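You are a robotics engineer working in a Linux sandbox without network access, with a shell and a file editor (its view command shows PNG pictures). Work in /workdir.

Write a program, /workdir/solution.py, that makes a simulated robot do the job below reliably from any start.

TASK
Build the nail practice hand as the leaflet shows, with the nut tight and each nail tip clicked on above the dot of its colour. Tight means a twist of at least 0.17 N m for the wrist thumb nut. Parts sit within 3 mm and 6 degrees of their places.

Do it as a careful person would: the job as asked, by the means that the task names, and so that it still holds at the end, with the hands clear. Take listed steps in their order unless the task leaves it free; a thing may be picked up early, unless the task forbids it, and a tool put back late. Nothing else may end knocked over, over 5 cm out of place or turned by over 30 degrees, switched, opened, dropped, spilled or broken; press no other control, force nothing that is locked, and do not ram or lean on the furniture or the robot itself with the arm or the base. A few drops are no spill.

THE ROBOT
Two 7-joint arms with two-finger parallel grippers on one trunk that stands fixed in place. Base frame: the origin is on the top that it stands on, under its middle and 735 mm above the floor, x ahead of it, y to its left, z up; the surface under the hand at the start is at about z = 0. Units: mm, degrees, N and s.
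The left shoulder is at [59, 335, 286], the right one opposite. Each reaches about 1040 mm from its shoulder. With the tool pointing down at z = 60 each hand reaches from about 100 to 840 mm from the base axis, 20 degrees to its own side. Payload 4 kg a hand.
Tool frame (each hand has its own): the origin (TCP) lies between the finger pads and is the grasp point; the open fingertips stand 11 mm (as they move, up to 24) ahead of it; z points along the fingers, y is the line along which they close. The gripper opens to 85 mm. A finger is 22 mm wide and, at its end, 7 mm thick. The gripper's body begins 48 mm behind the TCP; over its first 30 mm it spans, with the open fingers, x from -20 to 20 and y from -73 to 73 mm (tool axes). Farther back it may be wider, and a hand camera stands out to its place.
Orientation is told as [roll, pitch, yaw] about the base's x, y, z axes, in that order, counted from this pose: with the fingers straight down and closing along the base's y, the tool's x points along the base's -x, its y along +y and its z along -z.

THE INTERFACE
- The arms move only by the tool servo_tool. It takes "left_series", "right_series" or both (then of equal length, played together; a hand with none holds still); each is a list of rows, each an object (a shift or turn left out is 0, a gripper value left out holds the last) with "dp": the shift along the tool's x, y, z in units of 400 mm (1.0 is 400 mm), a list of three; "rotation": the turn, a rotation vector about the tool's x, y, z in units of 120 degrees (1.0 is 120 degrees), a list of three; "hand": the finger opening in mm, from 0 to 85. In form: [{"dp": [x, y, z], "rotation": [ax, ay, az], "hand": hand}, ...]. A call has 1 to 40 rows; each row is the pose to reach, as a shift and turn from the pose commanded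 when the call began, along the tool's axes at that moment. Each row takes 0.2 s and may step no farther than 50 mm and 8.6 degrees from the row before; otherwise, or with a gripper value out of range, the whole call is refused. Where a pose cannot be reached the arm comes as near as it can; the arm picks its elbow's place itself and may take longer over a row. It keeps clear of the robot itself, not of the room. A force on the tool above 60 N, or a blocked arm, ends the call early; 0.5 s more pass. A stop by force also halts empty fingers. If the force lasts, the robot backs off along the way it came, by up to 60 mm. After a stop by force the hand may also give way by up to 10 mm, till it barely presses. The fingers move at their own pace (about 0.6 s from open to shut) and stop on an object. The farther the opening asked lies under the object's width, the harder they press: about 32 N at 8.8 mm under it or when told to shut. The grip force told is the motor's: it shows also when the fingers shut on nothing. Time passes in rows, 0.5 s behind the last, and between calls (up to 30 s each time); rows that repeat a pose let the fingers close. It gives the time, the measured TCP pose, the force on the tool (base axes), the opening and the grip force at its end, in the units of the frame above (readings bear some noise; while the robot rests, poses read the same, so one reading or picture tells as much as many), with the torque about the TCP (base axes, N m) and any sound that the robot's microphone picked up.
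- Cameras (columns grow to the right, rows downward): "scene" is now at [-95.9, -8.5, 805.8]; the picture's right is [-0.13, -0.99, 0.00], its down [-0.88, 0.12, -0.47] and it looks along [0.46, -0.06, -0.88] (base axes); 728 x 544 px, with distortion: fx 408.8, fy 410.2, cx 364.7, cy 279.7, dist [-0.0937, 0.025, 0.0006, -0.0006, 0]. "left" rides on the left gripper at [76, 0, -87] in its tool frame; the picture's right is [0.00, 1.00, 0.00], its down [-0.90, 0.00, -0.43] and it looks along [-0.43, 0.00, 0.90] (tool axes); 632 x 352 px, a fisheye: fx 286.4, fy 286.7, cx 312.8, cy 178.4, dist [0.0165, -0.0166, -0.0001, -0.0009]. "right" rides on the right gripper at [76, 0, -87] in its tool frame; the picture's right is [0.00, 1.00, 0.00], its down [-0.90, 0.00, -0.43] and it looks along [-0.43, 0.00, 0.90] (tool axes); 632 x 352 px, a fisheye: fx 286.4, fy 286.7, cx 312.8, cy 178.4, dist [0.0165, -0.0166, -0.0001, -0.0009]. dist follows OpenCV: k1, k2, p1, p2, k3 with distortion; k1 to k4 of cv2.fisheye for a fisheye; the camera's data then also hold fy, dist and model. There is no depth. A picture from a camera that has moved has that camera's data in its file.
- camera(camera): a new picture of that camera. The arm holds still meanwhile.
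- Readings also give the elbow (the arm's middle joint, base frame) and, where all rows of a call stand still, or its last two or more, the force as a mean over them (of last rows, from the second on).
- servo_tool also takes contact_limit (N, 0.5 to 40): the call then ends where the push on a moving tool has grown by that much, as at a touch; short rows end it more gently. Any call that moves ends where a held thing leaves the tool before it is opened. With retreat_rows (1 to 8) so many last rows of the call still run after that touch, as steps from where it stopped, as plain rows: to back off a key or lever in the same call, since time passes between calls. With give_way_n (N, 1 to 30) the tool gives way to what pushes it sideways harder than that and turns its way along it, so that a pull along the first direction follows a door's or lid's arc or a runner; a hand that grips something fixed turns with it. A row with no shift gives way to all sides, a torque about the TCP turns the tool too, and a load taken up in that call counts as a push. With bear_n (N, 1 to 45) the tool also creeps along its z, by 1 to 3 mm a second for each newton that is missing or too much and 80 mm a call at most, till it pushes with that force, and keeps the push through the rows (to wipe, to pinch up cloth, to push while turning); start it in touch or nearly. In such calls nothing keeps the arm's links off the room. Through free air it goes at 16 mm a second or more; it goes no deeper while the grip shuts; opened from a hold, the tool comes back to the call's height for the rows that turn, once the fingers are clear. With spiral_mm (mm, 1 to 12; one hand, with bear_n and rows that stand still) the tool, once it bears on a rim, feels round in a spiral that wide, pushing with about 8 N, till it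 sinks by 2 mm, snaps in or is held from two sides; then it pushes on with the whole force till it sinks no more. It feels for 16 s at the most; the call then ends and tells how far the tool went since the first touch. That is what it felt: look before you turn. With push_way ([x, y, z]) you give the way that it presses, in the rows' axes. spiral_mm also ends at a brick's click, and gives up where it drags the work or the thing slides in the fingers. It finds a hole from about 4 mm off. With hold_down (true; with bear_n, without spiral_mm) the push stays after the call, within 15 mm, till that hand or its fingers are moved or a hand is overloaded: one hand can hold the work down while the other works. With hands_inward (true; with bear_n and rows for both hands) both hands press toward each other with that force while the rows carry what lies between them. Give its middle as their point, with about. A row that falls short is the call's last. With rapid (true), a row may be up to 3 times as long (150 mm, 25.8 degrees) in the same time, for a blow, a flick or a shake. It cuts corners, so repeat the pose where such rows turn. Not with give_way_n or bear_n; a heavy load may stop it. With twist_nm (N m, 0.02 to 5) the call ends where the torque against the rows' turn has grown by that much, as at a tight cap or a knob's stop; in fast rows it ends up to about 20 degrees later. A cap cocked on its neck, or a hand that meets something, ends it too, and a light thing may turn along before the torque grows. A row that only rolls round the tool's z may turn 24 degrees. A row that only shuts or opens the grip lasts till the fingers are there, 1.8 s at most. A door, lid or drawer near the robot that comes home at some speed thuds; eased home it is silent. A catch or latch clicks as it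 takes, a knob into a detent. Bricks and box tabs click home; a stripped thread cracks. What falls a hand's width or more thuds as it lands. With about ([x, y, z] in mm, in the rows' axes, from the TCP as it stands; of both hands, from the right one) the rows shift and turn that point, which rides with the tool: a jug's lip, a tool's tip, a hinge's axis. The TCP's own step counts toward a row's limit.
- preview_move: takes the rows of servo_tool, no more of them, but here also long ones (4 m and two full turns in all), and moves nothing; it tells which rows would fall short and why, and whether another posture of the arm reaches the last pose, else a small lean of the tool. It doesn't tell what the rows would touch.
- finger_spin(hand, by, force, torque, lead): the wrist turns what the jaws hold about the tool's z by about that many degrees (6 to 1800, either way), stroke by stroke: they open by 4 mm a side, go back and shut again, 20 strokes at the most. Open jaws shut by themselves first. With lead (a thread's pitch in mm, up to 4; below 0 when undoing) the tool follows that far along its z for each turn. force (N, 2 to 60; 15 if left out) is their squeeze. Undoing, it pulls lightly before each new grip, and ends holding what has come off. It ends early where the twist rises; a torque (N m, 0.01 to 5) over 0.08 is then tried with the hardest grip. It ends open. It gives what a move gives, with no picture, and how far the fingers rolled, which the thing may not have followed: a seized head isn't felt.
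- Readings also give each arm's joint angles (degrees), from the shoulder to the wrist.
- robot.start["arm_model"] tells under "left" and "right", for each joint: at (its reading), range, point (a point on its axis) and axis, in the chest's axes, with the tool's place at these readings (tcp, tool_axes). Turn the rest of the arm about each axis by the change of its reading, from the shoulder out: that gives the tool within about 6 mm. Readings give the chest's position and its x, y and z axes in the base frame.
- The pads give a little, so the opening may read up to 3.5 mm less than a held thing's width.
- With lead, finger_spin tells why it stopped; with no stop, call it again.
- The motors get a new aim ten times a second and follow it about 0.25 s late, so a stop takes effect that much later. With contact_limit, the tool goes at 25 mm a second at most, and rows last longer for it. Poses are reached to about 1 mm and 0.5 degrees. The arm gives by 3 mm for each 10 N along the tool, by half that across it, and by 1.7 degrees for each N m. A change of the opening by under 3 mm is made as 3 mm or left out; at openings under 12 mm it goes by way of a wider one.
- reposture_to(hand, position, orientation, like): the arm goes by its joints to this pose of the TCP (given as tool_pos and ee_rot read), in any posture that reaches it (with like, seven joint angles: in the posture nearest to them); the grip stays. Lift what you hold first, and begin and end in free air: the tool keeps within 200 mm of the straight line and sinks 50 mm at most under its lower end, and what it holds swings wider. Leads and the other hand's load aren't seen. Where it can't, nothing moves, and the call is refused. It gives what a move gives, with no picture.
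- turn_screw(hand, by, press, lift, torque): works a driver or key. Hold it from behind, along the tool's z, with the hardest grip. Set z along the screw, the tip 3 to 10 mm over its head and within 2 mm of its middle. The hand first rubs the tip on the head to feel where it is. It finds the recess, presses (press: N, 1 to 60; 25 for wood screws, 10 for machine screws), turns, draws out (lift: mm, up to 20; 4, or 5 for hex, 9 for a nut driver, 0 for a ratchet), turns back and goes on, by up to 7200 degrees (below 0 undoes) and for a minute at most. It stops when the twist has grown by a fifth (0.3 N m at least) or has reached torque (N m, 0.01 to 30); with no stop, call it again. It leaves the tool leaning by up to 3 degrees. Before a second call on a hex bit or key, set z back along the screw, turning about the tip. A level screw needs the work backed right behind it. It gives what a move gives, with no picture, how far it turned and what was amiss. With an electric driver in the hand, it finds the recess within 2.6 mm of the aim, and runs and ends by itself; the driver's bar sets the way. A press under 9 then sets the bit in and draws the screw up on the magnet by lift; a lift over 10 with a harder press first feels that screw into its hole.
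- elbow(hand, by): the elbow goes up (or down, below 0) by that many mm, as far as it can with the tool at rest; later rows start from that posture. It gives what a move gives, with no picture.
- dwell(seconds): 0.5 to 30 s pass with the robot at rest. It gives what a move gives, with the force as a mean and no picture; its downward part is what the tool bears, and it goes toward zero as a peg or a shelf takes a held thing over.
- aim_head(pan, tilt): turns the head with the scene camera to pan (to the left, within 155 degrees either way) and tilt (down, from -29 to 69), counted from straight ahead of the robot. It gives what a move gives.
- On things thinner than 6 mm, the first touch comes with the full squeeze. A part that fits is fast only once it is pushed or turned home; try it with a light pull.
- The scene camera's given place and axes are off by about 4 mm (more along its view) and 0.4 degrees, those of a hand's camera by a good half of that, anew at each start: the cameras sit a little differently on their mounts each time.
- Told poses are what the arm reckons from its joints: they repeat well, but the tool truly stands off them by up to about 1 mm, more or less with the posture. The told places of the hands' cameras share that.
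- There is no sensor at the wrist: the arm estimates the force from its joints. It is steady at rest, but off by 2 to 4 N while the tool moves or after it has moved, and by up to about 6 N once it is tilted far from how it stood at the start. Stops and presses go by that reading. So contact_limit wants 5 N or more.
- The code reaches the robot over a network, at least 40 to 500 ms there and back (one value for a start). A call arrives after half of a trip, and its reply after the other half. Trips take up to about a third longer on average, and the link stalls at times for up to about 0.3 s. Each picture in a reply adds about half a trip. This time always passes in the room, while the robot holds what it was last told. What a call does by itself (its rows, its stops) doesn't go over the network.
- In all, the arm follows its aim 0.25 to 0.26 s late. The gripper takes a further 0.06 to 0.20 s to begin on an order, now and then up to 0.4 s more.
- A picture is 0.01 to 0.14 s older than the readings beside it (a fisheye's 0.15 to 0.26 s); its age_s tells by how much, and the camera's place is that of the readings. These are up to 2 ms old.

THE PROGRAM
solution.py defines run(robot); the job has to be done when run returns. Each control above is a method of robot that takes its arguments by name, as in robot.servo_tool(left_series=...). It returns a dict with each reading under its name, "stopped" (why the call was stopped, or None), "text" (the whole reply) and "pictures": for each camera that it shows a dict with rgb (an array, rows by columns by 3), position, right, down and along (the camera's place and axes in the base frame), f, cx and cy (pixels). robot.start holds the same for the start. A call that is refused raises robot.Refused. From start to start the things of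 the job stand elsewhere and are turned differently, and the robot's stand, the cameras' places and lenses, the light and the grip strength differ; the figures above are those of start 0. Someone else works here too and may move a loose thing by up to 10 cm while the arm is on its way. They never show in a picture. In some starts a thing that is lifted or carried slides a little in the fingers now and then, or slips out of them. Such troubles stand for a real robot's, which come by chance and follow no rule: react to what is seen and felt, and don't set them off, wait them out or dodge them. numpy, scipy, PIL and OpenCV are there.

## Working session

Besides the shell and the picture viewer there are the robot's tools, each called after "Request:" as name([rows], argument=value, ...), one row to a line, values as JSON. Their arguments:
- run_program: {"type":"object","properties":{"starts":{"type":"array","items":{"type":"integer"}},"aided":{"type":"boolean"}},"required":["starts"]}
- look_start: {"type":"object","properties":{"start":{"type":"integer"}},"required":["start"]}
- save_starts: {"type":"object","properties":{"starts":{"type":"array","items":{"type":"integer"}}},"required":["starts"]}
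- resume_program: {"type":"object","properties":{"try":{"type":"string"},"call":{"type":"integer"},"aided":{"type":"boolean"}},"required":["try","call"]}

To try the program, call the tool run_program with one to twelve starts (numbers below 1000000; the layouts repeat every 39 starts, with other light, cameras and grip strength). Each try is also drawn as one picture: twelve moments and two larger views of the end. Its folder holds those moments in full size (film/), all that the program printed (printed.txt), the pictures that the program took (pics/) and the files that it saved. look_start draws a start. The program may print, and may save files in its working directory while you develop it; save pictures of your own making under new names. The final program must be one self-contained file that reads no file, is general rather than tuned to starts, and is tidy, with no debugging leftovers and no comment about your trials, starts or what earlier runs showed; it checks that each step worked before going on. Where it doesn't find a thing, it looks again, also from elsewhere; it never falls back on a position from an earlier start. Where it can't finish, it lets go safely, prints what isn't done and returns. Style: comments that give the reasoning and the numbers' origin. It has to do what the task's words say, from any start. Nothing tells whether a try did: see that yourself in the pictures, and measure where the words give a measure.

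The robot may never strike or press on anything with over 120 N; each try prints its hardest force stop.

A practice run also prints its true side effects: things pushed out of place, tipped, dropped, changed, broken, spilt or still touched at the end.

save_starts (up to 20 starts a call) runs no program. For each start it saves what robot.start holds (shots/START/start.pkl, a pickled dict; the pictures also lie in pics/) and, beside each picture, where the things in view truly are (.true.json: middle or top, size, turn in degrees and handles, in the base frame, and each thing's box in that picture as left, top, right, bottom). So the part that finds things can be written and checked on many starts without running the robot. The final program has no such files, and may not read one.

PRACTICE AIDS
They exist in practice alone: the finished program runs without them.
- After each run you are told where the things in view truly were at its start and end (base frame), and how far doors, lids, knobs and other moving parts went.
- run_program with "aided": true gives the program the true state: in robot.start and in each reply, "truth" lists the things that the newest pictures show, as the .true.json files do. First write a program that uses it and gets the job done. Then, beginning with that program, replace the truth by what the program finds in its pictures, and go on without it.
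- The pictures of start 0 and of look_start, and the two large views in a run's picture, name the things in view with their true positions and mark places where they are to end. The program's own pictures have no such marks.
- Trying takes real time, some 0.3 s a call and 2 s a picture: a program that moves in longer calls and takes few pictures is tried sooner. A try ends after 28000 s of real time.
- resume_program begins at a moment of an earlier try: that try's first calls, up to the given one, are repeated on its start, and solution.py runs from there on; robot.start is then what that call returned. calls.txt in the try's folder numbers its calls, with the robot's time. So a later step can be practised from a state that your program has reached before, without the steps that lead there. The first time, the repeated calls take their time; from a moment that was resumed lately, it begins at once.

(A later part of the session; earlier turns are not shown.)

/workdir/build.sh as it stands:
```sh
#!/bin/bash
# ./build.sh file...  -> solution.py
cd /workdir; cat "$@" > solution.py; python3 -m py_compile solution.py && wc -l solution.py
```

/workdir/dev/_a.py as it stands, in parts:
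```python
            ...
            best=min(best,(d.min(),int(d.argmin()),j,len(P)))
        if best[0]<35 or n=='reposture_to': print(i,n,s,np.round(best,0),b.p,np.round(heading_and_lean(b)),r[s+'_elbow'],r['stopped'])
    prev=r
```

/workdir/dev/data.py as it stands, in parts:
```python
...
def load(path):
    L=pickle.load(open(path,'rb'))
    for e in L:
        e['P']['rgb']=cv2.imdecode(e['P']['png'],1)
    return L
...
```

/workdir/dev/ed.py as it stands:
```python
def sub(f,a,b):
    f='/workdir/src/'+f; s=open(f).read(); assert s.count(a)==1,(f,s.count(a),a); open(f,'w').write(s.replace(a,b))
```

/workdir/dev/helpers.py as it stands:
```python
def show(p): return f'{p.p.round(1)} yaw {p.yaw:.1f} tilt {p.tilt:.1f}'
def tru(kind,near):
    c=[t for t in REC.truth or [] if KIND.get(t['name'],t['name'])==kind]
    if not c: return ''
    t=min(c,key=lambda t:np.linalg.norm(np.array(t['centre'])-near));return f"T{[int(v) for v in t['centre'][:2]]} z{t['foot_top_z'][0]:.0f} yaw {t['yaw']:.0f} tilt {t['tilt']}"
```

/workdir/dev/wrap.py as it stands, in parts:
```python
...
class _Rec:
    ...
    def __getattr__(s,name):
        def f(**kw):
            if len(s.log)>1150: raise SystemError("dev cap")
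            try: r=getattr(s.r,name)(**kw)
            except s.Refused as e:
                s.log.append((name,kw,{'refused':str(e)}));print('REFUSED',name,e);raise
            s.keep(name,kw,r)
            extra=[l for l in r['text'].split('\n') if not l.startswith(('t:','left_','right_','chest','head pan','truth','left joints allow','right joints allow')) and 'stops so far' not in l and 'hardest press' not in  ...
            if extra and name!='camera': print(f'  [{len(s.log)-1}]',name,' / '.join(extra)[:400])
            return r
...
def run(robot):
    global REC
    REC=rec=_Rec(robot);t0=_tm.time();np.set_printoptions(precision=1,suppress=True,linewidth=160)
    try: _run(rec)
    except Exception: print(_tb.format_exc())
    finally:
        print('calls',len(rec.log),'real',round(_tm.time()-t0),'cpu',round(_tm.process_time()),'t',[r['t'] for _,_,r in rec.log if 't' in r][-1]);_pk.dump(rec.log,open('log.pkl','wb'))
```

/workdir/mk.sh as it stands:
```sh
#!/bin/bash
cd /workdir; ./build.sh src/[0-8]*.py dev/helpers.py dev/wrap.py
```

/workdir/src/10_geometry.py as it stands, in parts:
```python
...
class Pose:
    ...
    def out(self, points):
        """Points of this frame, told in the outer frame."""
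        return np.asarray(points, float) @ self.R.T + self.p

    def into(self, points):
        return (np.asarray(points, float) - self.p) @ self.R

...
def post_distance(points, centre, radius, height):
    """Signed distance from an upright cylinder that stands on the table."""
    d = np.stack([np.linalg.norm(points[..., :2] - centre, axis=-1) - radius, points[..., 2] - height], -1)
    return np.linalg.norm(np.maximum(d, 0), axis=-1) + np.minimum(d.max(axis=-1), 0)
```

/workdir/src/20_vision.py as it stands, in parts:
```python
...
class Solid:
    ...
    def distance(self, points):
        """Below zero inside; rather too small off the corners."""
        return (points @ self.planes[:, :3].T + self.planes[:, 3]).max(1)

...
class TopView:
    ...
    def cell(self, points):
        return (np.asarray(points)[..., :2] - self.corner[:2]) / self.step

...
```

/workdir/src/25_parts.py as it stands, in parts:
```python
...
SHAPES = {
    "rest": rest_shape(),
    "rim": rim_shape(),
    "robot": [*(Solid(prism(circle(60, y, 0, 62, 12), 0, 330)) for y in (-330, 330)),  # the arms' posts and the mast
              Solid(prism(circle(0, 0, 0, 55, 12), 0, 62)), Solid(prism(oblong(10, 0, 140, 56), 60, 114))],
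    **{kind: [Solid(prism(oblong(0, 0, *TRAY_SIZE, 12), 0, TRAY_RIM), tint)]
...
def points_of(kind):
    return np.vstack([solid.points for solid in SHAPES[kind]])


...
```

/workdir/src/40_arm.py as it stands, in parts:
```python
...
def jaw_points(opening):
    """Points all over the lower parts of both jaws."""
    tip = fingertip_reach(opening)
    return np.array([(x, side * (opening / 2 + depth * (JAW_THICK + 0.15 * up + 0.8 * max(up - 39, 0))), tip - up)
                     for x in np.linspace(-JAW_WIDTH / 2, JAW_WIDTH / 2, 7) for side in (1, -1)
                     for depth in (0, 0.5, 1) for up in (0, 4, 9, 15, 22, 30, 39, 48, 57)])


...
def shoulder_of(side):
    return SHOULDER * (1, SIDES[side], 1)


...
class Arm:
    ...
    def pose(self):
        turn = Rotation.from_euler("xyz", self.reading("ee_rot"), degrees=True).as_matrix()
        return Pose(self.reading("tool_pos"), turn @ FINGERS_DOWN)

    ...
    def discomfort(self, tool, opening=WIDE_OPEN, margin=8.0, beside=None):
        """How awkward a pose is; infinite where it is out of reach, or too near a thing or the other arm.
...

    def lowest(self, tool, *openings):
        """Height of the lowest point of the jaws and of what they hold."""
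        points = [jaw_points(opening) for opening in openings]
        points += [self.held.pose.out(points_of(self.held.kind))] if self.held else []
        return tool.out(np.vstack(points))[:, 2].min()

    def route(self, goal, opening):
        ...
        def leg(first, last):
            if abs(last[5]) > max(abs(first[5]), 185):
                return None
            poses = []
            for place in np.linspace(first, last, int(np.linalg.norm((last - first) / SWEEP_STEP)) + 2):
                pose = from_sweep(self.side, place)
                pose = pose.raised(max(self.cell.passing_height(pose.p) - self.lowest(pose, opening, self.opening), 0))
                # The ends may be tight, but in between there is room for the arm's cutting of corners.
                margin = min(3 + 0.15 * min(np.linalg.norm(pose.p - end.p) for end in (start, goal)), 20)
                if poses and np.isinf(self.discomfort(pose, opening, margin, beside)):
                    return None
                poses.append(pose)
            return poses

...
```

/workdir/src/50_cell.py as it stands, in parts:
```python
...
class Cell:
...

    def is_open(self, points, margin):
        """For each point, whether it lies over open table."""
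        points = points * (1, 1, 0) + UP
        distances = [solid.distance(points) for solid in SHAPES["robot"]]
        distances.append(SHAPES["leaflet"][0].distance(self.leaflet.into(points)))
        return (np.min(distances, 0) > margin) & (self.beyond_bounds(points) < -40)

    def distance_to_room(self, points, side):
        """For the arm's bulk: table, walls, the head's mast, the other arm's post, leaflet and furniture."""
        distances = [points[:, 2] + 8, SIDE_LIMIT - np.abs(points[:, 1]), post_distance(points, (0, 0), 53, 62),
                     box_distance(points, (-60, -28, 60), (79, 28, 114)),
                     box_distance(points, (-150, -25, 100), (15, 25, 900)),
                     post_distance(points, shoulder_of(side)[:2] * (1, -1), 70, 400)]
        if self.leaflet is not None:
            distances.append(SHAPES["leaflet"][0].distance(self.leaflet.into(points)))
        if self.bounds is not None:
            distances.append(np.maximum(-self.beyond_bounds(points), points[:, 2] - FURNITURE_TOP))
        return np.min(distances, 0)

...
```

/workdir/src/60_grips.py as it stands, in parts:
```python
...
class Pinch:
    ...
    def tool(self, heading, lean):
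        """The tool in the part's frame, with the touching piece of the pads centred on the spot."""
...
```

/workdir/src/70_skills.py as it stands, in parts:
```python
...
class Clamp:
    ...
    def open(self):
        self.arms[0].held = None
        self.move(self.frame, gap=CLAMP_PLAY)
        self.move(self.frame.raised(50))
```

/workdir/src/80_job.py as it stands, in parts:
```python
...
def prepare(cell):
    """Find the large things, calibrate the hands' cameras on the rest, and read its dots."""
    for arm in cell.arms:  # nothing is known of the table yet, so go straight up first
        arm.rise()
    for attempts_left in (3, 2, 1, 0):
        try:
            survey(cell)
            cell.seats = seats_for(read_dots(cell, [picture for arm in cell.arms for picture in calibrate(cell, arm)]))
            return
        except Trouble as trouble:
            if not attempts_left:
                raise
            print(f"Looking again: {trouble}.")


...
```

```bash
cd /workdir; export OMP_NUM_THREADS=1 OPENBLAS_NUM_THREADS=1; sed -i 's/best\[0\]<35/best[0]<75/' dev/_a.py; cd dev; python3 _a.py | cut -c1-200 | tail -32;  grep -n "^  \[\(2[1-9]\|3[0-4]\)[0-9]\]" ../runs/030_start7/printed.txt | cut -c1-220
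```

```text
0.9329971801888122 [640. 120.   0.] -91.99999999999999 true [645. 123.   0.] -91.0
{'name': 'practice hand leaflet', 'centre': [647.0, 122.0, 133.0], 'size': [420.0, 193.0, 265.0], 'yaw': -90.0, 'tilt': 0, 'foot_top_z': [0.0, 265.0]}
202 servo_tool right [63.  4.  1.  2.] [ 434.8 -171.8   48.3] [150.  45.] [425.1, -376.9, 491.1] None
203 servo_tool right [55.  4.  3.  5.] [ 434.9 -172.2   33.3] [150.  45.] [429.9, -375.0, 480.9] None
204 servo_tool right [55.  4.  0.  3.] [ 435.3 -172.1   33.1] [150.  45.] [430.8, -375.0, 479.9] None
205 servo_tool right [60.  4.  0.  5.] [ 435.5 -172.2   83.1] [150.  45.] [412.0, -378.1, 511.9] None
222 servo_tool left [69.  3.  5. 16.] [431.2  80.9 169.8] [-38.  -9.] [312.2, 286.0, 620.0] None
244 servo_tool right [42.  1.  9. 16.] [619.1 -16.4 245.6] [-19.  40.] [165.9, -75.0, 604.0] None
245 servo_tool right [70.  1.  0. 14.] [ 394.8 -105.1   74.6] [-60.  44.] [57.1, 29.0, 504.8] None
259 servo_tool right [74. 13.  3.  5.] [350.8 -54.8 108.6] [ 26. -47.] [395.0, -186.1, 495.8] None
340 servo_tool left [39.  1. 15. 16.] [664.6  45.  263.8] [-4. 33.] [230.0, 177.0, 639.0] None
341 servo_tool left [32.  0.  3. 16.] [491.9 -64.9 162.2] [40. 49.] [84.0, -36.9, 490.1] None
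95:  [324] servo_tool stopped in row 3 (right hand): the force on the tool changed by as much as was asked; the commanded pose now lies on the row's line, as far along as the tool got
```

```bash
cd /workdir; sed -n '50,110p' runs/030_start7/printed.txt | grep -v "stock\|tray\|askew\|located" | cut -c1-200; sed -n '240,247p;338,343p' runs/030_start7/calls.txt | cut -c1-160
```

```text
TROUBLE Trouble("the jaws don't get down beside the little finger")
  at grip [-0.4 -0.1 -0.3  0.1 -0.1  0. ] [-1.8  1.1 -0.1]
  gripped 17.6 29.1 [ 0.4  0.3  0.  -0.   0.   0.2] 0.92
  at grip [-0.2 -0.4  0.3  0.1 -0.1  0.1] [2.4 1.  0.4]
TROUBLE Trouble('the jaws closed to 3.9 mm on the finger')
  at grip [ 0.3 -0.2 -0.1  0.   0.1 -0.1] [-2.1  0.8 -0.3]
  gripped 21.6 28.3 [-0.2 -0.1  0.   0.   0.   0. ] 0.93
  at grip [-0.2 -0.3  0.5 -0.1  0.1  0. ] [ 2.9  1.7 -0.6]
TROUBLE Trouble('the jaws closed to 3.6 mm on the thumb')
  at grip [-0.5  0.2  0.2 -0.  -0.1  0.2] [-2.   3.  -2.4]
  gripped 16.8 29.2 [ 0.8 -1.2  0.  -0.   0.  -1.6] 0.93
RESULT knock -90 long finger 233 [375.0, -72.0, 13.0] 90 moved 15
  examined long finger [368.4 -76.4  13.7] yaw 30.1 tilt 93.1 0.77 1.00 0.29 level 0.36 -0.22 T[375, -72] z3 yaw 120 tilt 90
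-- turn long finger [('right', [-60.0, 43.0])] None 239
  at grip [ 0.1  0.1 -0.1  0.2 -0.2  0.2] [-0.6  3.6  0.8]
RESULT turn long finger 266 [313.0, -70.0, 13.0] 90 moved 27
  examined long finger [319.  -66.   14.7] yaw -152.0 tilt 92.9 0.76 1.00 0.27 level 0.38 -0.21 T[313, -70] z3 yaw -62 tilt 90
-- turn long finger [('right', [118.0, 44.0])] None 272
REPOSTURE right [ 449.4 -554.8  430.5] [ -21.5   19.4   14.2   60.4  175.1 -100.6  -85.9]
  at grip [ 0.1 -0.2  0.7  0.4 -0.2  0.2] [2.4 2.3 0.6]
RESULT turn long finger 302 [379.0, -117.0, 24.0] 15 moved 9
  examined long finger [ 377.7 -119.5   17.3] yaw -2.4 tilt 15.5 0.87 1.00 0.54 level 0.51 -0.01 T[379, -117] z3 yaw -4 tilt 15
-- carry long finger [('right', [88.0, -13.0])] [367.5 -85.    4. ] yaw -0.0 tilt 0.0 308
  at grip [ 0.   0.4 -0.3 -0.  -0.1 -0.2] [-0.6  1.9 -0.2]
  gripped 17.9 29.3 [ 0.6 -0.2  0.  -0.   0.   0.4] 0.68
  in hand [ 0.3 -0.   0.1] [-0.3 -0.7  0.1] 0.76 0.82 0.50 [367.  -85.3  44.1] yaw -0.0 tilt 0.5 T[367, -84] z42 yaw 0 tilt 6
  in hand [ 0.1 -0.5  0.5] [-2.9 -0.4  0. ] 0.83 0.82 0.44 [366.6 -85.1  44.5] yaw -0.0 tilt 2.7 T[367, -84] z42 yaw 0 tilt 6
  [324] servo_tool stopped in row 3 (right hand): the force on the tool changed by as much as was asked; the commanded pose now lies on the row's line, as far along as the tool got
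  examined long finger [362.9 -84.    5.5] yaw -12.4 tilt 0.6 0.94 1.00 0.59 level 0.94 0.58 T[363, -83] z4 yaw -13 tilt 0
RESULT turn long finger 336 [363.0, -83.0, 12.0] 0 moved 40
elbow left [  85.2   72.3   45.5   53.9   -4.    86.2 -116.7]
  -> [  77.2   68.1   22.3   53.3   15.7   87.4 -128.1]
  at grip [ 0.1  0.5 -0.2  0.1  0.2  0.3] [-3.3  4.1  1.4]
  gripped 17.1 28.8 [ 1.6 -0.1  0.   0.   0.   2.8] 0.92
RESULT knock 90 little finger 370 [456.0, -45.0, 12.0] 175 moved 42
  examined little finger [457.7 -45.3  20.2] yaw 42.6 tilt 175.5 0.97 1.00 0.73 level 0.62 0.08 T[456, -45] z1 yaw -138 tilt 175
-- turn little finger [('right', [-47.0, 61.0])] None 376
  at grip [0.7 0.3 0.2 0.  0.  0. ] [0.1 3.1 1.3]
RESULT turn little finger 403 [449.0, -55.0, 12.0] 0 moved 12
240 498.3 s servo_tool
241 500.0 s servo_tool
242 501.0 s servo_tool
243 505.2 s servo_tool
244 509.0 s servo_tool
245 512.3 s servo_tool
246 513.3 s servo_tool
247 513.4 s camera
338 700.4 s servo_tool
339 705.1 s servo_tool
340 708.9 s servo_tool
341 712.7 s servo_tool
342 714.2 s servo_tool
343 715.2 s servo_tool
```

```bash
cd /workdir; export OMP_NUM_THREADS=1 OPENBLAS_NUM_THREADS=1; cat > dev/_b.py <<'E'
import pickle,glob,gc
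for f in sorted(glob.glob('/workdir/runs/*/log.pkl')):
    try: L=pickle.load(open(f,'rb'))
    except Exception as e: print(f,'bad');continue
    last={};out=[]
    for i,(n,k,r) in enumerate(L):
        for t in r.get('truth') or []:
            if 'leaflet' in t['name'] or 'tray' in t['name']:
                s=(tuple(t['centre'][:2]),t['yaw'])
                if t['name'] in last and s!=last[t['name']]: out.append((t['name'][:8],i,last[t['name']],s))
                last[t['name']]=s
    print(f.split('/')[3],len(L),out[:3]);del L;gc.collect()
E
python3 dev/_b.py | cut -c1-250
```

```text
Traceback (most recent call last):
  File "/workdir/dev/_b.py", line 6, in <module>
    for i,(n,k,r) in enumerate(L):
          ^^^^^^^
ValueError: too many values to unpack (expected 3)
```

```bash
cd /workdir; export OMP_NUM_THREADS=1 OPENBLAS_NUM_THREADS=1; sed -i 's/    last={};out=\[\]/    if not isinstance(L,list) or not isinstance(L[0],tuple) or len(L[0])!=3: continue\n    last={};out=[]/' dev/_b.py; python3 dev/_b.py | cut -c1-200 | awk '{printf "%s | ", $0} END {print ""}' | cut -c1-3000; grep -il "leaflet" runs/*/printed.txt | head
```

```text
011_start10 4 [] | 011_start5 4 [] | 012_start5 7 [] | 013_start10 316 [('palm par', 210, ((332.0, 504.0), -88.0), ((331.0, 504.0), -88.0))] | 014_start10 95 [('palm par', 68, ((332.0, 504.0), -88.0), ((331.0, 504.0), -88.0)), ('palm par', 69, ((331.0, 504.0), -88.0), ((332.0, 504.0), -88.0)), ('palm par', 90, ((332.0, 504.0), -88.0), ((332. | 015_start10 99 [('palm par', 59, ((332.0, 504.0), -88.0), ((331.0, 504.0), -88.0)), ('palm par', 64, ((331.0, 504.0), -88.0), ((331.0, 505.0), -88.0)), ('palm par', 66, ((331.0, 505.0), -88.0), ((332. | 016_start10 64 [('palm par', 25, ((332.0, 504.0), -88.0), ((331.0, 504.0), -88.0)), ('palm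 par', 31, ((331.0, 504.0), -88.0), ((329.0, 505.0), -88.0)), ('palm par', 43, ((329.0, 505.0), -88.0), ((327. | 017_start10 506 [('palm par', 209, ((332.0, 504.0), -88.0), ((332.0, 505.0), -88.0))] | 017_start6 211 [] | 017_start8 452 [('practice', 30, ((664.0, 217.0), -91.0), ((666.0, 216.0), -92.0))] | 018_start10 6 [] | 018_start3 6 [] | 019_start3 236 [('palm par', 57, ((841.0, -52.0), -178.0), ((840.0, -52.0), -178.0)), ('palm par', 85, ((840.0, -52.0), -178.0), ((841.0, -52.0), -178.0)), ('practice', 120, ((500.0, -307.0), -177.0), | 021_start12 537 [] | 022_start18 21 [] | 023_start18 196 [] | 024_start15 344 [('finger p', 322, ((240.0, -50.0), 177.0), ((240.0, -49.0), 177.0)), ('finger p', 323, ((240.0, -49.0), 177.0), ((240.0, -50.0), 177.0))] | 025_start9 455 [] | 027_start11 380 [] | 027_start3 408 [('finger p', 285, ((265.0, -35.0), 180.0), ((265.0, -35.0), -180.0))] | 027_start4 181 [] | 027_start7 251 [] | 028_start7 166 [('palm par', 164, ((345.0, 507.0), -100.0), ((346.0, 510.0), -100.0))] | 030_start3 330 [('finger p', 99, ((265.0, -35.0), 180.0), ((265.0, -35.0), -180.0))] | 030_start7 497 [('practice', 341, ((645.0, 123.0), -91.0), ((647.0, 122.0), -90.0))] | 
runs/018_start10/printed.txt
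runs/018_start3/printed.txt
runs/019_start3/printed.txt
runs/020_start1/printed.txt
runs/020_start5/printed.txt
```

```bash
cd /workdir; export OMP_NUM_THREADS=1 OPENBLAS_NUM_THREADS=1; rm -rf tmp/src_bak_1930; cp -r src tmp/src_bak_1930; cat > dev/_a.py <<'E'
from ed import sub
sub('40_arm.py','''    def lowest(self, tool, *openings):
        """Height of the lowest point of the jaws and of what they hold."""
        points = [jaw_points(opening) for opening in openings]
        points += [self.held.pose.out(points_of(self.held.kind))] if self.held else []
        return tool.out(np.vstack(points))[:, 2].min()
''','''    def front(self, tool, *openings):
        """Points of the jaws and of what they hold."""
        points = [jaw_points(opening) for opening in openings]
        points += [self.held.pose.out(points_of(self.held.kind))] if self.held else []
        return tool.out(np.vstack(points))

    def lowest(self, tool, *openings):
        return self.front(tool, *openings)[:, 2].min()
''')
sub('40_arm.py','''                if poses and np.isinf(self.discomfort(pose, opening, margin, beside)):
                    return None
''','''                if poses and (self.cell.distance_to_room(self.front(pose, opening), self.side).min() < 1.6 * margin
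                              or np.isinf(self.discomfort(pose, opening, margin, beside))):
                    return None
''')
sub('80_job.py','''        except Trouble as trouble:
            print(f"Trying again: {trouble}.")
''','''        except Exception as trouble:  # a fit that breaks down is met like any other trouble: by looking again
            if not isinstance(trouble, Trouble): print("CRASH", _tb.format_exc())  # DEV
            print(f"Trying again: {trouble}.")
''')
sub('80_job.py','''    except Trouble as trouble:
        print(f"Stopping: {trouble}.")
''','''    except Exception as trouble:  # whatever the cause, the hands have to let go safely
        if not isinstance(trouble, Trouble): print("CRASH", _tb.format_exc())  # DEV
        print(f"Stopping: {trouble}.")
''')
E
cd dev; python3 _a.py; sed -i 's/raise SystemError("dev cap")/raise KeyboardInterrupt("dev cap")/; s/except Exception: print(_tb.format_exc())/except BaseException: print(_tb.format_exc()[-600:])/' wrap.py; cat t_route.py | head -50; cat ../src/30_find.py
```

```text
from lay import *
import sys
# kinematic stand-in for the robot: checks that plans and routes exist
class Kin:
    class Refused(Exception): pass
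    def __init__(s,start): s.r={k:v for k,v in start.items() if k!='pictures'};s.r['text']='';s.r['stopped']=None;s.rows=0;s.calls=0;s.worst=99
    def servo_tool(s,**kw):
        s.calls+=1
        for arm in s.cell.arms:
            rows=kw.get(arm.side+'_series')
            if not rows: continue
            base=arm.aim;prev=base;s.rows+=len(rows);assert len(rows)<=40
            for r in rows:
                p=base*Pose(np.array(r['dp'])*400,Rotation.from_rotvec(np.array(r['rotation'])*120,degrees=True).as_matrix())
                d=prev.step_to(p);assert np.linalg.norm(d[:3])<=50 and np.linalg.norm(d[3:])<=8.6,d;prev=p
            s.put(arm,p,rows[-1].get('hand'))
        return s.r
    def put(s,arm,p,hand=None):
        k=arm.side;s.r[k+'_tool_pos']=p.p;s.r[k+'_ee_rot']=Rotation.from_matrix(p.R@FINGERS_DOWN).as_euler('xyz',degrees=True)
        b=best_posture(k,p)
        if b: s.r[k+'_joint angles']=b[1];s.r[k+'_elbow']=b[2]
        if hand is not None: s.r[k+'_opening']=hand
    def elbow(s,**kw): return s.r
    def reposture_to(s,**kw): raise SystemExit('reposture')
def hs(h,pose):
    t=pose*h.tool;return f"{h.arm.side[0]}({heading_and_lean(t)[0]:.0f},{heading_and_lean(t)[1]:.0f},r{np.degrees(np.arcsin(t.R[2,1])):.0f})"
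_connect=connect;STAT=[]
def connect(a,b,f):
    t=time.time();r=_connect(a,b,f);STAT.append((time.time()-t,len(r) if r else 0));return r
import lib;lib.connect=connect
for n in map(int,sys.argv[1:]):
    cell=layout(n);K=cell.robot=Kin(cell.robot.start);K.cell=cell;cell.readings=K.r;cell.photo=lambda arm:None;STAT.clear()
    t0=time.time();print('==',n,len(cell.loose),flush=True);S=seats_for(['red tip','white tip','pink tip','purple tip','teal tip'])
    for arm in cell.arms: arm.line(arm.pose.raised(PARK_HEIGHT-arm.pose.p[2]))
    for arm in cell.arms: arm.park()
    for tray in cell.trays: cell.look_at(tray.pose.p,270)
    for seat in S:
        kind=seat.kind;c=[p for p in cell.loose if p.kind==kind]
        if not c: cell.built.append(seat);continue
        part=c[0];msg=[];t1=time.time();E=Errand(cell,part,seat.pose)
        try:
          for k in range(8):
            for margin in (2.0,1.0,0.3):
                m=E.next_move(margin)
                if m: break
            if not m:
                for o in sorted((o for o in cell.loose if o is not part and np.linalg.norm(o.pose.p-part.pose.p)<280),key=lambda o:np.linalg.norm(o.pose.p-part.pose.p)):
                    m=Errand(cell,o,next(s for s in S if s.kind==o.kind).pose).stopover(1.0,part.pose.p)
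                    if m: break
            if not m: msg.append('STUCK');break


# --------------------------------------------------------------------------
# Finding things in a picture without knowing where they are
# --------------------------------------------------------------------------
WORK_AREA = np.array([450.0, 100.0, 0.0]), 1400.0  # middle and side of a square that holds all the arms reach
LEAST_ASKEW = 0.55  # match of a part that has fallen onto something: on the hand, skin against skin shows few edges
VIEW_RANGE = 400.0  # from here a hand camera shows a nail tip 10 pixels wide


def balanced(view):
    """The view's colours with the light's cast taken out: the table top is grey."""
    rgb = view.rgb[view.shown]
    level = rgb.mean(1, keepdims=True)
    grey = (np.ptp(rgb, axis=1) < 0.16 * level[:, 0]) & (level[:, 0] > 90) & (level[:, 0] < 248)
    return view.rgb / (np.median(rgb[grey] / level[grey], 0) if grey.sum() > 200 else 1.0)


def hue_and_chroma(rgb):
    red, green, blue = np.moveaxis(np.asarray(rgb, float), -1, 0)
    a, b = red - (green + blue) / 2, 0.866 * (green - blue)
    return np.degrees(np.arctan2(b, a)) % 360, np.hypot(a, b)


def find_slabs(view, size, inside):
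    """Poses of rectangles that have an edge along their sides and `inside` true within; likeliest first."""
    shade = view.blurred(np.log(view.rgb + 20), 1.5)
    middle, scores = (np.array(view.shown.shape) - 1) / 2, []
    width, length = np.round(np.array(size) / view.step).astype(int)
    for yaw in range(0, 180, 4):
        spin = cv2.getRotationMatrix2D(tuple(middle), yaw, 1.0)
        turned, filled, shown = (cv2.warpAffine(np.float32(image), spin, view.shown.shape, borderMode=border)
                                 for image, border in ((shade, cv2.BORDER_REPLICATE), (inside, 0), (view.shown, 0)))
        sides = []
        for axis, span, window in ((1, width, (3, int(0.85 * length))), (0, length, (int(0.85 * width), 3))):
            # A tenth in brightness from cell to cell is a full edge; what is hidden counts as a third of one.
            edge = np.minimum(np.abs(np.gradient(turned, axis=axis)).max(2) / 0.1, 1)
            edge = cv2.blur(ndimage.maximum_filter1d(edge, 3, axis) * shown + 0.3 * (1 - shown), window)
            sides += [np.roll(edge, span // 2, axis), np.roll(edge, -(span // 2), axis)]
        box = int(0.9 * width), int(0.9 * length)
        score = np.prod(sides, 0) ** 0.25 * cv2.blur(filled * shown, box) / np.maximum(cv2.blur(shown, box), 0.6)
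        scores.append(cv2.warpAffine(score, spin, view.shown.shape, flags=cv2.WARP_INVERSE_MAP + cv2.INTER_LINEAR))
    scores = np.nan_to_num(scores)
    peaks = np.argwhere((scores == ndimage.maximum_filter(scores, (9, 11, 11), mode="wrap")) & (scores > 0.2))
    return [flat(*view.place((column, row))[:2], 0, 4.0 * turn)
            for turn, row, column in peaks[np.argsort(-scores[tuple(peaks.T)])[:8]]]


def level_spread(shift, height=0.5, turn=5.0):
    """For `fit`: a thing that lies level."""
    return [shift, shift, height, 0.05, 0.05, turn]


def best_of(fits):
    return max(fits, key=lambda found: found.match * found.seen ** 0.3, default=Fit(flat(0, 0, 0)))


def fit_near(pictures, solids, guess):
    """Fit a slab whose place is known to 20 mm only, as from the scene camera."""
    rough = best_of(fit(pictures, solids, guess.shifted((x, y, 0)), level_spread(8, turn=2), reach=8)
                    for x in (0, -12, 12) for y in (0, -12, 12))
    return fit(pictures, solids, levelled(rough.pose, 0), level_spread(4, 1.0, 2), reach=4)


def find_rest(picture, solids):
    """The rest is the dark slab; its dots, and what is built on it, tell which way round it lies."""
    view = TopView(picture, WORK_AREA[0] + 10 * UP, WORK_AREA[1], 3.0)
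    level, rgb = view.rgb.mean(2), balanced(view)
    dark = (level < 0.8 * np.percentile(level[view.shown], 75)) & (hue_and_chroma(rgb)[1] < 30)
    return best_of(fit([picture], solids, slab * flat(0, 0, 0, turn), level_spread(6), reach=9)
                   for slab in find_slabs(view, REST_SIZE, dark + 0.8 * is_skin(rgb)) for turn in (0, 180))


def find_trays(picture, rest):
    """Fits of the green and the grey tray, for their floors and rims matter to the jaws."""
    view = TopView(picture, WORK_AREA[0] + 6 * UP, WORK_AREA[1], 3.0)
    level, (hue, chroma) = view.rgb.mean(2), hue_and_chroma(balanced(view))
    free = outside(rest, REST_SIZE, view.place(np.indices(hue.shape).T)) > 0
    insides = {"green tray": (chroma > 12) & (hue > 70) & (hue < 160),
               "grey tray": (chroma < 12) & (level > 60) & (level < 200) & free}
    return {kind: best_of(fit([picture], SHAPES[kind], slab, level_spread(5), reach=8)
                          for slab in find_slabs(view, TRAY_SIZE, inside)[:3]) for kind, inside in insides.items()}


def find_leaflet(picture):
    """(likeness, pose): the print is laid over the picture for every place and turn."""
    shades = np.array([[int(digit) for digit in row] for row in LEAFLET_PRINT.split()], float)
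    shades = (shades - shades.mean()) / shades.std()
    heights = 240.0 - 20.0 * np.arange(len(shades))
    views = [TopView(picture, WORK_AREA[0] + z * UP, WORK_AREA[1] + 400, 5.0) for z in heights]
    layers = [view.blurred(view.rgb.mean(2), 7.0) for view in views]
    best = (0.0, None)
    margin, count = 56, len(layers[0])  # the print reaches 280 mm from its middle at the most
    for yaw in range(0, 360, 4):
        product = total = squares = 0.0
        for row, layer, z in zip(shades, layers, heights):
            for shade, x in zip(row, range(-200, 201, 20)):
                a, b, _ = np.round(turn_z(yaw) @ (x, LEAFLET_FOOT + LEAFLET_SLOPE * z, 0) / 5.0).astype(int) + margin
                patch = layer[b:b + count - 2 * margin:2, a:a + count - 2 * margin:2]
                product, total, squares = product + shade * patch, total + patch, squares + patch ** 2
        likeness = product / shades.size / np.sqrt(squares / shades.size - (total / shades.size) ** 2 + 50)
        row, column = np.unravel_index(likeness.argmax(), likeness.shape)
        if likeness[row, column] > best[0]:
            best = likeness[row, column], flat(*views[0].place(2 * np.array([column, row]) + margin)[:2], 0, yaw)
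    return best


def is_skin(rgb):
    hue, chroma = hue_and_chroma(rgb)
    return (chroma > 20) & (hue > 8) & (hue < 66)


def colour_gaps(rgb):
    """How unlike each nail colour it is; under 1 is within what that colour can look like."""
    hue, chroma = hue_and_chroma(rgb)
    gaps = {f"{name} tip": max(abs(wrap(hue - middle)) / spread, 20 / (chroma + 1))
            for name, (middle, spread) in HUES.items()}
    cream = np.linalg.norm(chroma * toward(hue) - 12 * toward(35))
    return {**gaps, "white tip": max(cream / 24, 170 / (max(rgb) + 1))}


def tip_colour(picture, pose):
    """The more colourful half of a tip's top, which leaves out the glints; grey ground tells the light's cast."""
    ring = circle(0, 0, 1, 1, 16)
    top = picture.colours(picture.pixels(pose.out([ring * (6 * r, 10.5 * r, 6.5) for r in (0.25, 0.5, 0.7, 0.85)])))
    ground = np.median(picture.colours(picture.pixels(pose.out([ring * (15, 20, 0)])))[0], 0) + 1
    chroma = hue_and_chroma(top)[1]
    cast = ground / ground.mean() if np.ptp(ground) < 0.17 * ground.mean() else 1.0
    return top[chroma >= np.median(chroma)].mean(0) / cast ** 0.5  # only by half, as an overexposed top has lost it


def shows_socket(picture, kind, pose):
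    """Whether a tip lies on its dome: then a patch of the socket's size is darker than its rim all round."""
    rim = np.array([(a * x, b * y, 0) for x, y in ((1, 0), (1, 0.6), (0.5, 1)) for a in (1, -1) for b in (1, -1)])
    spots = np.array([[(x, y, 8.0)] for x in np.arange(-1, 1.1, 0.5) for y in np.arange(-7, 7.1, 0.5)])
    inner, outer = (picture.colours(picture.pixels(pose.out(spots + rim * size))).mean(-1) + 1
                    for size in ((1.9, 3.2, 0), (3.7, 5.2, 0)))
    # A white socket is the faintest, at about 0.92; the glints on a coloured dome can feign 0.96.
    return (inner / outer).max(1).min() < (0.96 if kind == "white tip" else 0.88)


def spots_of(view, image, inner, outer, clear, yaws=(0,), among=True):
    """(cell, turn) of the best spots where the image is higher on the ring `inner` than on `outer`, all round.

    Steps beyond `clear` count little more, so a faint thing scores and a strong edge on one side doesn't.
    """
    margin, count = 50, len(image)
    image = np.pad(image, margin, "edge")

    def shifted(ring, yaw):
        shifts = np.int32(np.round(ring @ turn_z(yaw).T / view.step)) + margin
        return [image[y:y + count, x:x + count] for x, y, _ in shifts]

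    def score_at(yaw):
        steps = (a - b for a, b in zip(shifted(inner, yaw), shifted(outer, yaw)))
        return sum(step / (np.abs(step) + clear) for step in steps) / len(inner)

    scores = np.array([view.blurred(score_at(yaw), 1.2) for yaw in yaws])
    score = scores.max(0) * (view.shown & among)
    cells = np.argwhere((score > 0.38) & (score == ndimage.maximum_filter(score, int(20 / view.step))))
    return [(cell, yaws[scores[:, cell[0], cell[1]].argmax()]) for cell in cells[np.argsort(-score[tuple(cells.T)])[:16]]]


def guess_by_holes(picture, view, at_height):
    """Palm, back and fingers: their holes are dark spots on skin, and show even where parts touch."""
    smooth, ring = view.blurred(view.rgb, 1.0), circle(0, 0, 0, 1, 12)
    holes = [cell for cell, _ in spots_of(view, -smooth[..., 0], 0.8 * ring, 6.0 * ring, 30,
                                          among=is_skin(view.blurred(view.rgb, 2.5)))]
    span = np.r_[PIN_HOLES[1] - PIN_HOLES[0], 0]
    # Counted from its ring, the first four of these lines lie within any finger, and the last two beside it.
    strips = np.array([np.linspace((x, -14, z), (x, -54, z), 16) for x, z in
                       ((-5, 2), (5, 2), (-4, 10), (4, 10), (-17, 6), (17, 6))])
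    for hole in holes:
        guesses = []
        for mate, (kind, top) in itertools.product(holes, (("palm", BLOCK_TOP), ("back", BACK_TOP))):
            first, second = at_height(hole, top), at_height(mate, top)
            if abs(np.linalg.norm(second - first) - np.linalg.norm(span)) < 4:
                guesses.append((kind, flat(*first, bearing(second - first) - bearing(span)) * flat(*-PIN_HOLES[0], 0)))
        poses = [flat(*at_height(hole, RING_TOP), yaw) for yaw in range(0, 360, 3)]
        skin = picture.colours(picture.pixels(np.array([pose.out(strips.reshape(-1, 3)) for pose in poses]))) @ SKIN
        skin = np.percentile(skin.reshape(len(poses), *strips.shape[:2]), 25, axis=2)
        along = poses[np.argmax(skin[:, :4].min(1) - 0.3 * skin[:, 4:].mean(1))]
        yield guesses + [(kind, along * flat(*-ring_of(kind))) for kind in FINGER_SIZES]


def guess_by_contrast(picture, view, at_height, kinds):
    """Nail tips are more colourful or brighter than what lies round them, and the nut is darker."""
    smooth, ring, yaws = view.blurred(view.rgb, 1.2), circle(0, 0, 0, 1, 12), range(0, 180, 20)
    inner, outer, chroma = ring * (4, 8.5, 0), ring * (10.5, 15.5, 0), np.float32(hue_and_chroma(smooth)[1])
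    for image, clear in ((chroma, 20), (smooth @ np.float32((0.6, 0.4, 0)), 4)):
        for cell, yaw in spots_of(view, image, inner, outer, clear, yaws):
            pose = flat(*at_height(cell, 6.0), yaw)
            gaps = colour_gaps(tip_colour(picture, pose))
            for kind in [kind for kind in sorted(gaps, key=gaps.get) if kind in kinds and gaps[kind] < 1.15][:1]:
                yield [(kind, pose), (kind, pose * HALF_TURN)]
    for cell, _ in spots_of(view, -smooth[..., 1], 8 * ring, 19 * ring, 30, among=chroma < 40):
        yield [("nut", flat(*at_height(cell, 8.0)))]


def guess_by_bars(view, at_height, kind):
    """A finger that lies on its side shows no hole, only a bar of skin."""
    end = FINGER_SIZES[kind][0] / 2
    sides = [(side, y) for side in (1, -1) for y in np.linspace(-0.7 * end, 0.7 * end, 5)]
    inner, outer = (np.array([(side * across, y, 0) for side, y in sides] + [(0, way * along, 0) for way in (1, -1)] * 2)
                    for across, along in ((2, end - 7), (14, end + 7)))
    for cell, yaw in spots_of(view, view.blurred(view.rgb @ np.float32(SKIN), 1.5), inner, outer, 10, range(0, 180, 9)):
        yield from (rolled(flat(*at_height(cell, FINGER_AXIS), yaw + turn), roll) for turn in (0, 180) for roll in (90, -90))


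def merit(found):
    """Which of two fits to the same patch is the better: mirror images differ only in their scatter."""
    return found.match - found.scatter


def in_good_view(picture, points, within=VIEW_RANGE):
    """For each point, whether a hand camera's picture shows it well enough to find a part there."""
    rays = points - picture.camera.p
    distances = np.linalg.norm(rays, axis=1)
    return (picture.shows(points, margin=3) & picture.frames(picture.pixels(points), margin=6)
            & (distances < within) & (-rays[:, 2] > 0.5 * distances))


def fit_lying(pictures, kind, guess):
    """Fit a part that lies level within some 6 mm of the guess."""
    reach = 3.5 + np.ptp(points_of(kind)[:, 1]) / 25
    rough = fit(pictures, SHAPES[kind], guess, level_spread(6, turn=12), reach=reach)
    return fit(pictures, SHAPES[kind], levelled(rough.pose, guess.p[2]), level_spread(3, 1.0), reach=3)


def fit_askew(pictures, kind, guess, rises=(0, -9, 9)):
    """Fit a part that may lean, and lie higher or lower along the line of sight. A tip is too round to show a lean."""
    lean, sight = (0.05 if kind in TIPS else 12.0), pictures[0].camera.p - guess.p
    rough = best_of(fit(pictures, SHAPES[kind], guess.shifted(rise * sight / sight[2]), [6, 6, 6, lean, lean, 12],
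                        reach=3.5 + np.ptp(points_of(kind)[:, 1]) / 25) for rise in rises)
    return fit(pictures, SHAPES[kind], rough.pose, [3, 3, 3, lean / 2, lean / 2, 5], reach=3)


def least_match(kind, distance):
    """True fits score higher. Shadow hides some of a tall part's outline; any pale patch is a little like the white tip."""
    if kind == "white tip":
        return 0.66 if distance < 210 else 0.76
    return 0.65 if kind in ("palm", "back", "nut") else 0.75


def near_view(picture):
    """A top view of what a hand camera's picture shows well."""
    eye = picture.camera.p
    view = TopView(picture, (*eye[:2], 12.0), 2 * min(VIEW_RANGE, 1.8 * eye[2]), 1.25)
    view.shown &= np.linalg.norm(view.place(np.indices(view.shown.shape).T) - eye, axis=2) < min(VIEW_RANGE, 2 * eye[2])
    return view


def under(picture, view, ground, cell, height):
    """The point under a thing that shows in this cell and stands `height` over the ground."""
    eye, place = picture.camera.p, view.place(cell[::-1])
    return eye + (place - eye) * (ground(place) + height - eye[2]) / (place[2] - eye[2]) - height * UP


def share_in_view(picture, kind, pose):
    return in_good_view(picture, pose.out(footprint(kind))).mean()


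def find_parts(picture, ground, kinds):
    """The parts of these kinds that lie flat; `ground` gives the height of what a point lies over."""
    view, parts = near_view(picture), []
    at_height = functools.partial(under, picture, view, ground)
    for guesses in itertools.chain(guess_by_holes(picture, view, at_height),
                                   guess_by_contrast(picture, view, at_height, kinds)):
        fits = [(kind, fit_lying([picture], kind, guess)) for kind, guess in guesses
                if kind in kinds and share_in_view(picture, kind, guess) > 0.5]
        for kind, best in sorted(fits, key=lambda pair: -merit(pair[1]))[:1]:
            least = least_match(kind, np.linalg.norm(best.pose.p - picture.camera.p))
            if best.match > least and share_in_view(picture, kind, best.pose) > 0.85:
                doubt = colour_gaps(tip_colour(picture, best.pose))[kind] if kind in TIPS else 0
                parts.append(Part(kind, levelled(best.pose), best.match - 0.1 * doubt))
    return apart(sorted(parts, key=lambda part: -part.score))


def toward_tenon(picture, kind, guess):
    """A finger's pose, swung about its ring to where a white spot shows: that stands out even on the palm."""
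    ring, tenon = guess * flat(*ring_of(kind)), tenon_of(kind) + TENON_TOP * UP
    poses = [ring * flat(0, 0, 0, yaw) * flat(*-ring_of(kind)) for yaw in range(0, 360, 2)]
    white = picture.colours(picture.pixels(np.array([pose.out(tenon + [(0, 0, 0), (-5.5, 0, 0), (5.5, 0, 0), (0, 10, 0)])
                                                     for pose in poses]))) @ WHITE
    return poses[np.argmax(white[:, 0] - white[:, 1:].max(1))]


def has_colour(picture, kind, pose):
    if kind in TIPS:
        return colour_gaps(tip_colour(picture, pose))[kind] < 1.15
    core = picture.colours(picture.pixels(pose.out(footprint(kind) * (0.4, 0.7, 0) + FINGER_AXIS * UP))[None])
    return (np.median(core[0] @ SKIN - 0.21 * core[0].mean(1)) > 10) == (kind != "nut")


def find_fallen(picture, kind, things):
    """Sightings of a part that may lie any way up, even on top of the hand.

    They are scored by the edges that the known `things` don't explain; the best comes first.
    """
    view, eye, parts = near_view(picture), picture.camera.p, []
    known = np.vstack([picture.pixels(pose.out(solid.rim(pose.into(eye), 1.5)[0]))
                       for pose, solids in things for solid in solids if solid.tint is not None])
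    for height in (6.0, 24.0, 42.0):
        at_height = functools.partial(under, picture, view, lambda place, height=height: height)
        guesses = [guess for guesses in itertools.chain(guess_by_holes(picture, view, at_height),
                                                        guess_by_contrast(picture, view, at_height, [kind]))
                   for its_kind, guess in guesses if its_kind == kind]
        if kind in FINGER_SIZES:
            guesses += [other for guess in guesses for other in (rolled(guess, 180), toward_tenon(picture, kind, guess))]
            guesses += guess_by_bars(view, at_height, kind)
        for guess in guesses:
            if share_in_view(picture, kind, guess) > 0.7:
                found = fit_askew([picture], kind, guess)
                if found.match > LEAST_ASKEW and found.seen > 0.7 and has_colour(picture, kind, found.pose):
                    edges = found.edges[0]
                    new = cdist(edges.found, known).min(1) * picture.scale_at(found.pose.p) > 2.5
                    parts.append(Part(kind, found.pose, found.match * np.average(new, weights=edges.weights)))
    return apart(sorted((part for part in parts if part.score > 0.25), key=lambda part: -part.score))


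def covers(part, point):
    """Whether the point lies within the part's outline, seen from above."""
    return ConvexHull(part.pose.out(points_of(part.kind))[:, :2]).equations.dot((*point[:2], 1)).max() < 2


def apart(parts):
    """Of sightings at one place, the first."""
    kept = []
    for part in parts:
        if not any(covers(other, part.pose.p) or covers(part, other.pose.p) for other in kept):
            kept.append(part)
    return kept
```

```bash
cd /workdir; export OMP_NUM_THREADS=1 OPENBLAS_NUM_THREADS=1; python3 dev/undef.py; ./mk.sh; cd dev; (timeout 560 python3 t_route.py 0 1 2 3 4 5 6 7 8 9 10 11 12 > ../tmp/r1.txt 2>&1 &) ; timeout 560 python3 t_route.py 13 14 15 16 17 18 19 20 21 22 23 24 25 > ../tmp/r2.txt 2>&1; sleep 5; grep -c "==" ../tmp/r1.txt ../tmp/r2.txt; grep -h "STUCK\|NO ROUTE\|Error\|Trouble\|TROUBLE" ../tmp/r?.txt | cut -c1-200 | head; tail -5 ../tmp/r1.txt | cut -c1-200
```

```text
undefined set()
unused set() set()
2692 solution.py
../tmp/r1.txt:13
../tmp/r2.txt:13
NO ROUTE left [476.37912883 107.15549348 103.51484448] (np.float64(-5.100000000000023), np.float64(-20.0)) [96.32043521 28.03418784 66.98460969] (np.float64(11.0), np.float64(-29.999999999999996))
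   | teal tip | TROUBLE the left arm finds no way to [96. 28. 67.] | 21s
NO ROUTE right [ 449.7114317 -555.         430.       ] (np.float64(60.0), np.float64(0.0)) [92.97560108 38.4887222  74.28460969] (np.float64(37.0), np.float64(-29.999999999999996))
   | teal tip | TROUBLE the right arm finds no way to [93. 38. 74.] | 25s
NO ROUTE left [569.87357613 109.08744342 101.2       ] (np.float64(-90.10000000000002), np.float64(0.0)) [105.2353336   43.59719659  66.98460969] (np.float64(-15.0), np.float64(-29.999999999999996))
   | teal tip | TROUBLE the left arm finds no way to [105.  44.  67.] | 30s
NO ROUTE right [ 449.7114317 -555.         430.       ] (np.float64(60.0), np.float64(0.0)) [98.00020688 34.27213483 74.31484448] (np.float64(20.0), np.float64(-20.0))
   | pink tip | TROUBLE the right arm finds no way to [98. 34. 74.] | 24s
   | purple tip | slide  l(-29,0,r0) [24, 0, 0] | take 0 r(61,0,r0) turn -72 | 5s
   routes 78 via 9 fail 0 max s 0.4 rows 1465 total 23s
== 12 13
   | back | slide  l(-75,0,r0) [-26, -104, 0] | 1view | take 2 r(90,20,r0) l(90,-10,r0) turn -30 | 5s
   | pink tip | slide  l(-4,0,r0) [18, 0, 0] | take 0 r(86,0,r0) turn -95 | 4s
```

```bash
cd /workdir; export OMP_NUM_THREADS=1 OPENBLAS_NUM_THREADS=1; cat > dev/_a.py <<'E'
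from ed import sub
sub('40_arm.py','''self.cell.distance_to_room(self.front(pose, opening), self.side).min() < 1.6 * margin''','''self.cell.distance_to_leaflet(self.front(pose, opening)).min() < 1.6 * margin''')
sub('50_cell.py','''        distances = [solid.distance(points) for solid in SHAPES["robot"]]
        distances.append(SHAPES["leaflet"][0].distance(self.leaflet.into(points)))
''','''        distances = [solid.distance(points) for solid in SHAPES["robot"]] + [self.distance_to_leaflet(points)]
''')
sub('50_cell.py','''    def is_open(self, points, margin):''','''    def distance_to_leaflet(self, points):
        if self.leaflet is None:
            return np.full(len(points), np.inf)
        return SHAPES["leaflet"][0].distance(self.leaflet.into(points))

    def is_open(self, points, margin):''')
sub('50_cell.py','''                     post_distance(points, shoulder_of(side)[:2] * (1, -1), 70, 400)]
        if self.leaflet is not None:
            distances.append(SHAPES["leaflet"][0].distance(self.leaflet.into(points)))
''','''                     post_distance(points, shoulder_of(side)[:2] * (1, -1), 70, 400), self.distance_to_leaflet(points)]
''')
E
cd dev; python3 _a.py; (timeout 560 python3 t_route.py 0 1 2 3 4 5 6 7 8 9 10 11 12 > ../tmp/r1.txt 2>&1 &) ; timeout 560 python3 t_route.py 13 14 15 16 17 18 19 20 21 22 23 24 25 > ../tmp/r2.txt 2>&1; sleep 25; grep -c "==" ../tmp/r1.txt ../tmp/r2.txt; grep -h "STUCK\|NO ROUTE\|Error\|Trouble\|TROUBLE" ../tmp/r?.txt | cut -c1-200 | head; grep -h "routes" ../tmp/r?.txt | awk '{printf "%s/%s/%s ", $4,$6,$9}'
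```

```text
../tmp/r1.txt:13
../tmp/r2.txt:13
12/0/0.4 7/0/0.1 20/0/0.9 13/0/0.8 11/0/0.7 6/0/0.1 19/0/0.6 3/0/0.1 3/0/0.0 6/0/0.1 9/0/0.1 5/0/0.1 2/0/0.0 15/0/0.6 8/0/0.1 15/0/0.4 5/0/0.5 16/0/0.5 12/0/0.4 7/0/0.2 6/0/0.1 4/0/0.1 5/0/0.1 23/0/0.9 17/0/0.4 20/0/0.6 
```

```bash
cd /workdir; ./mk.sh
```

```text
2694 solution.py
```

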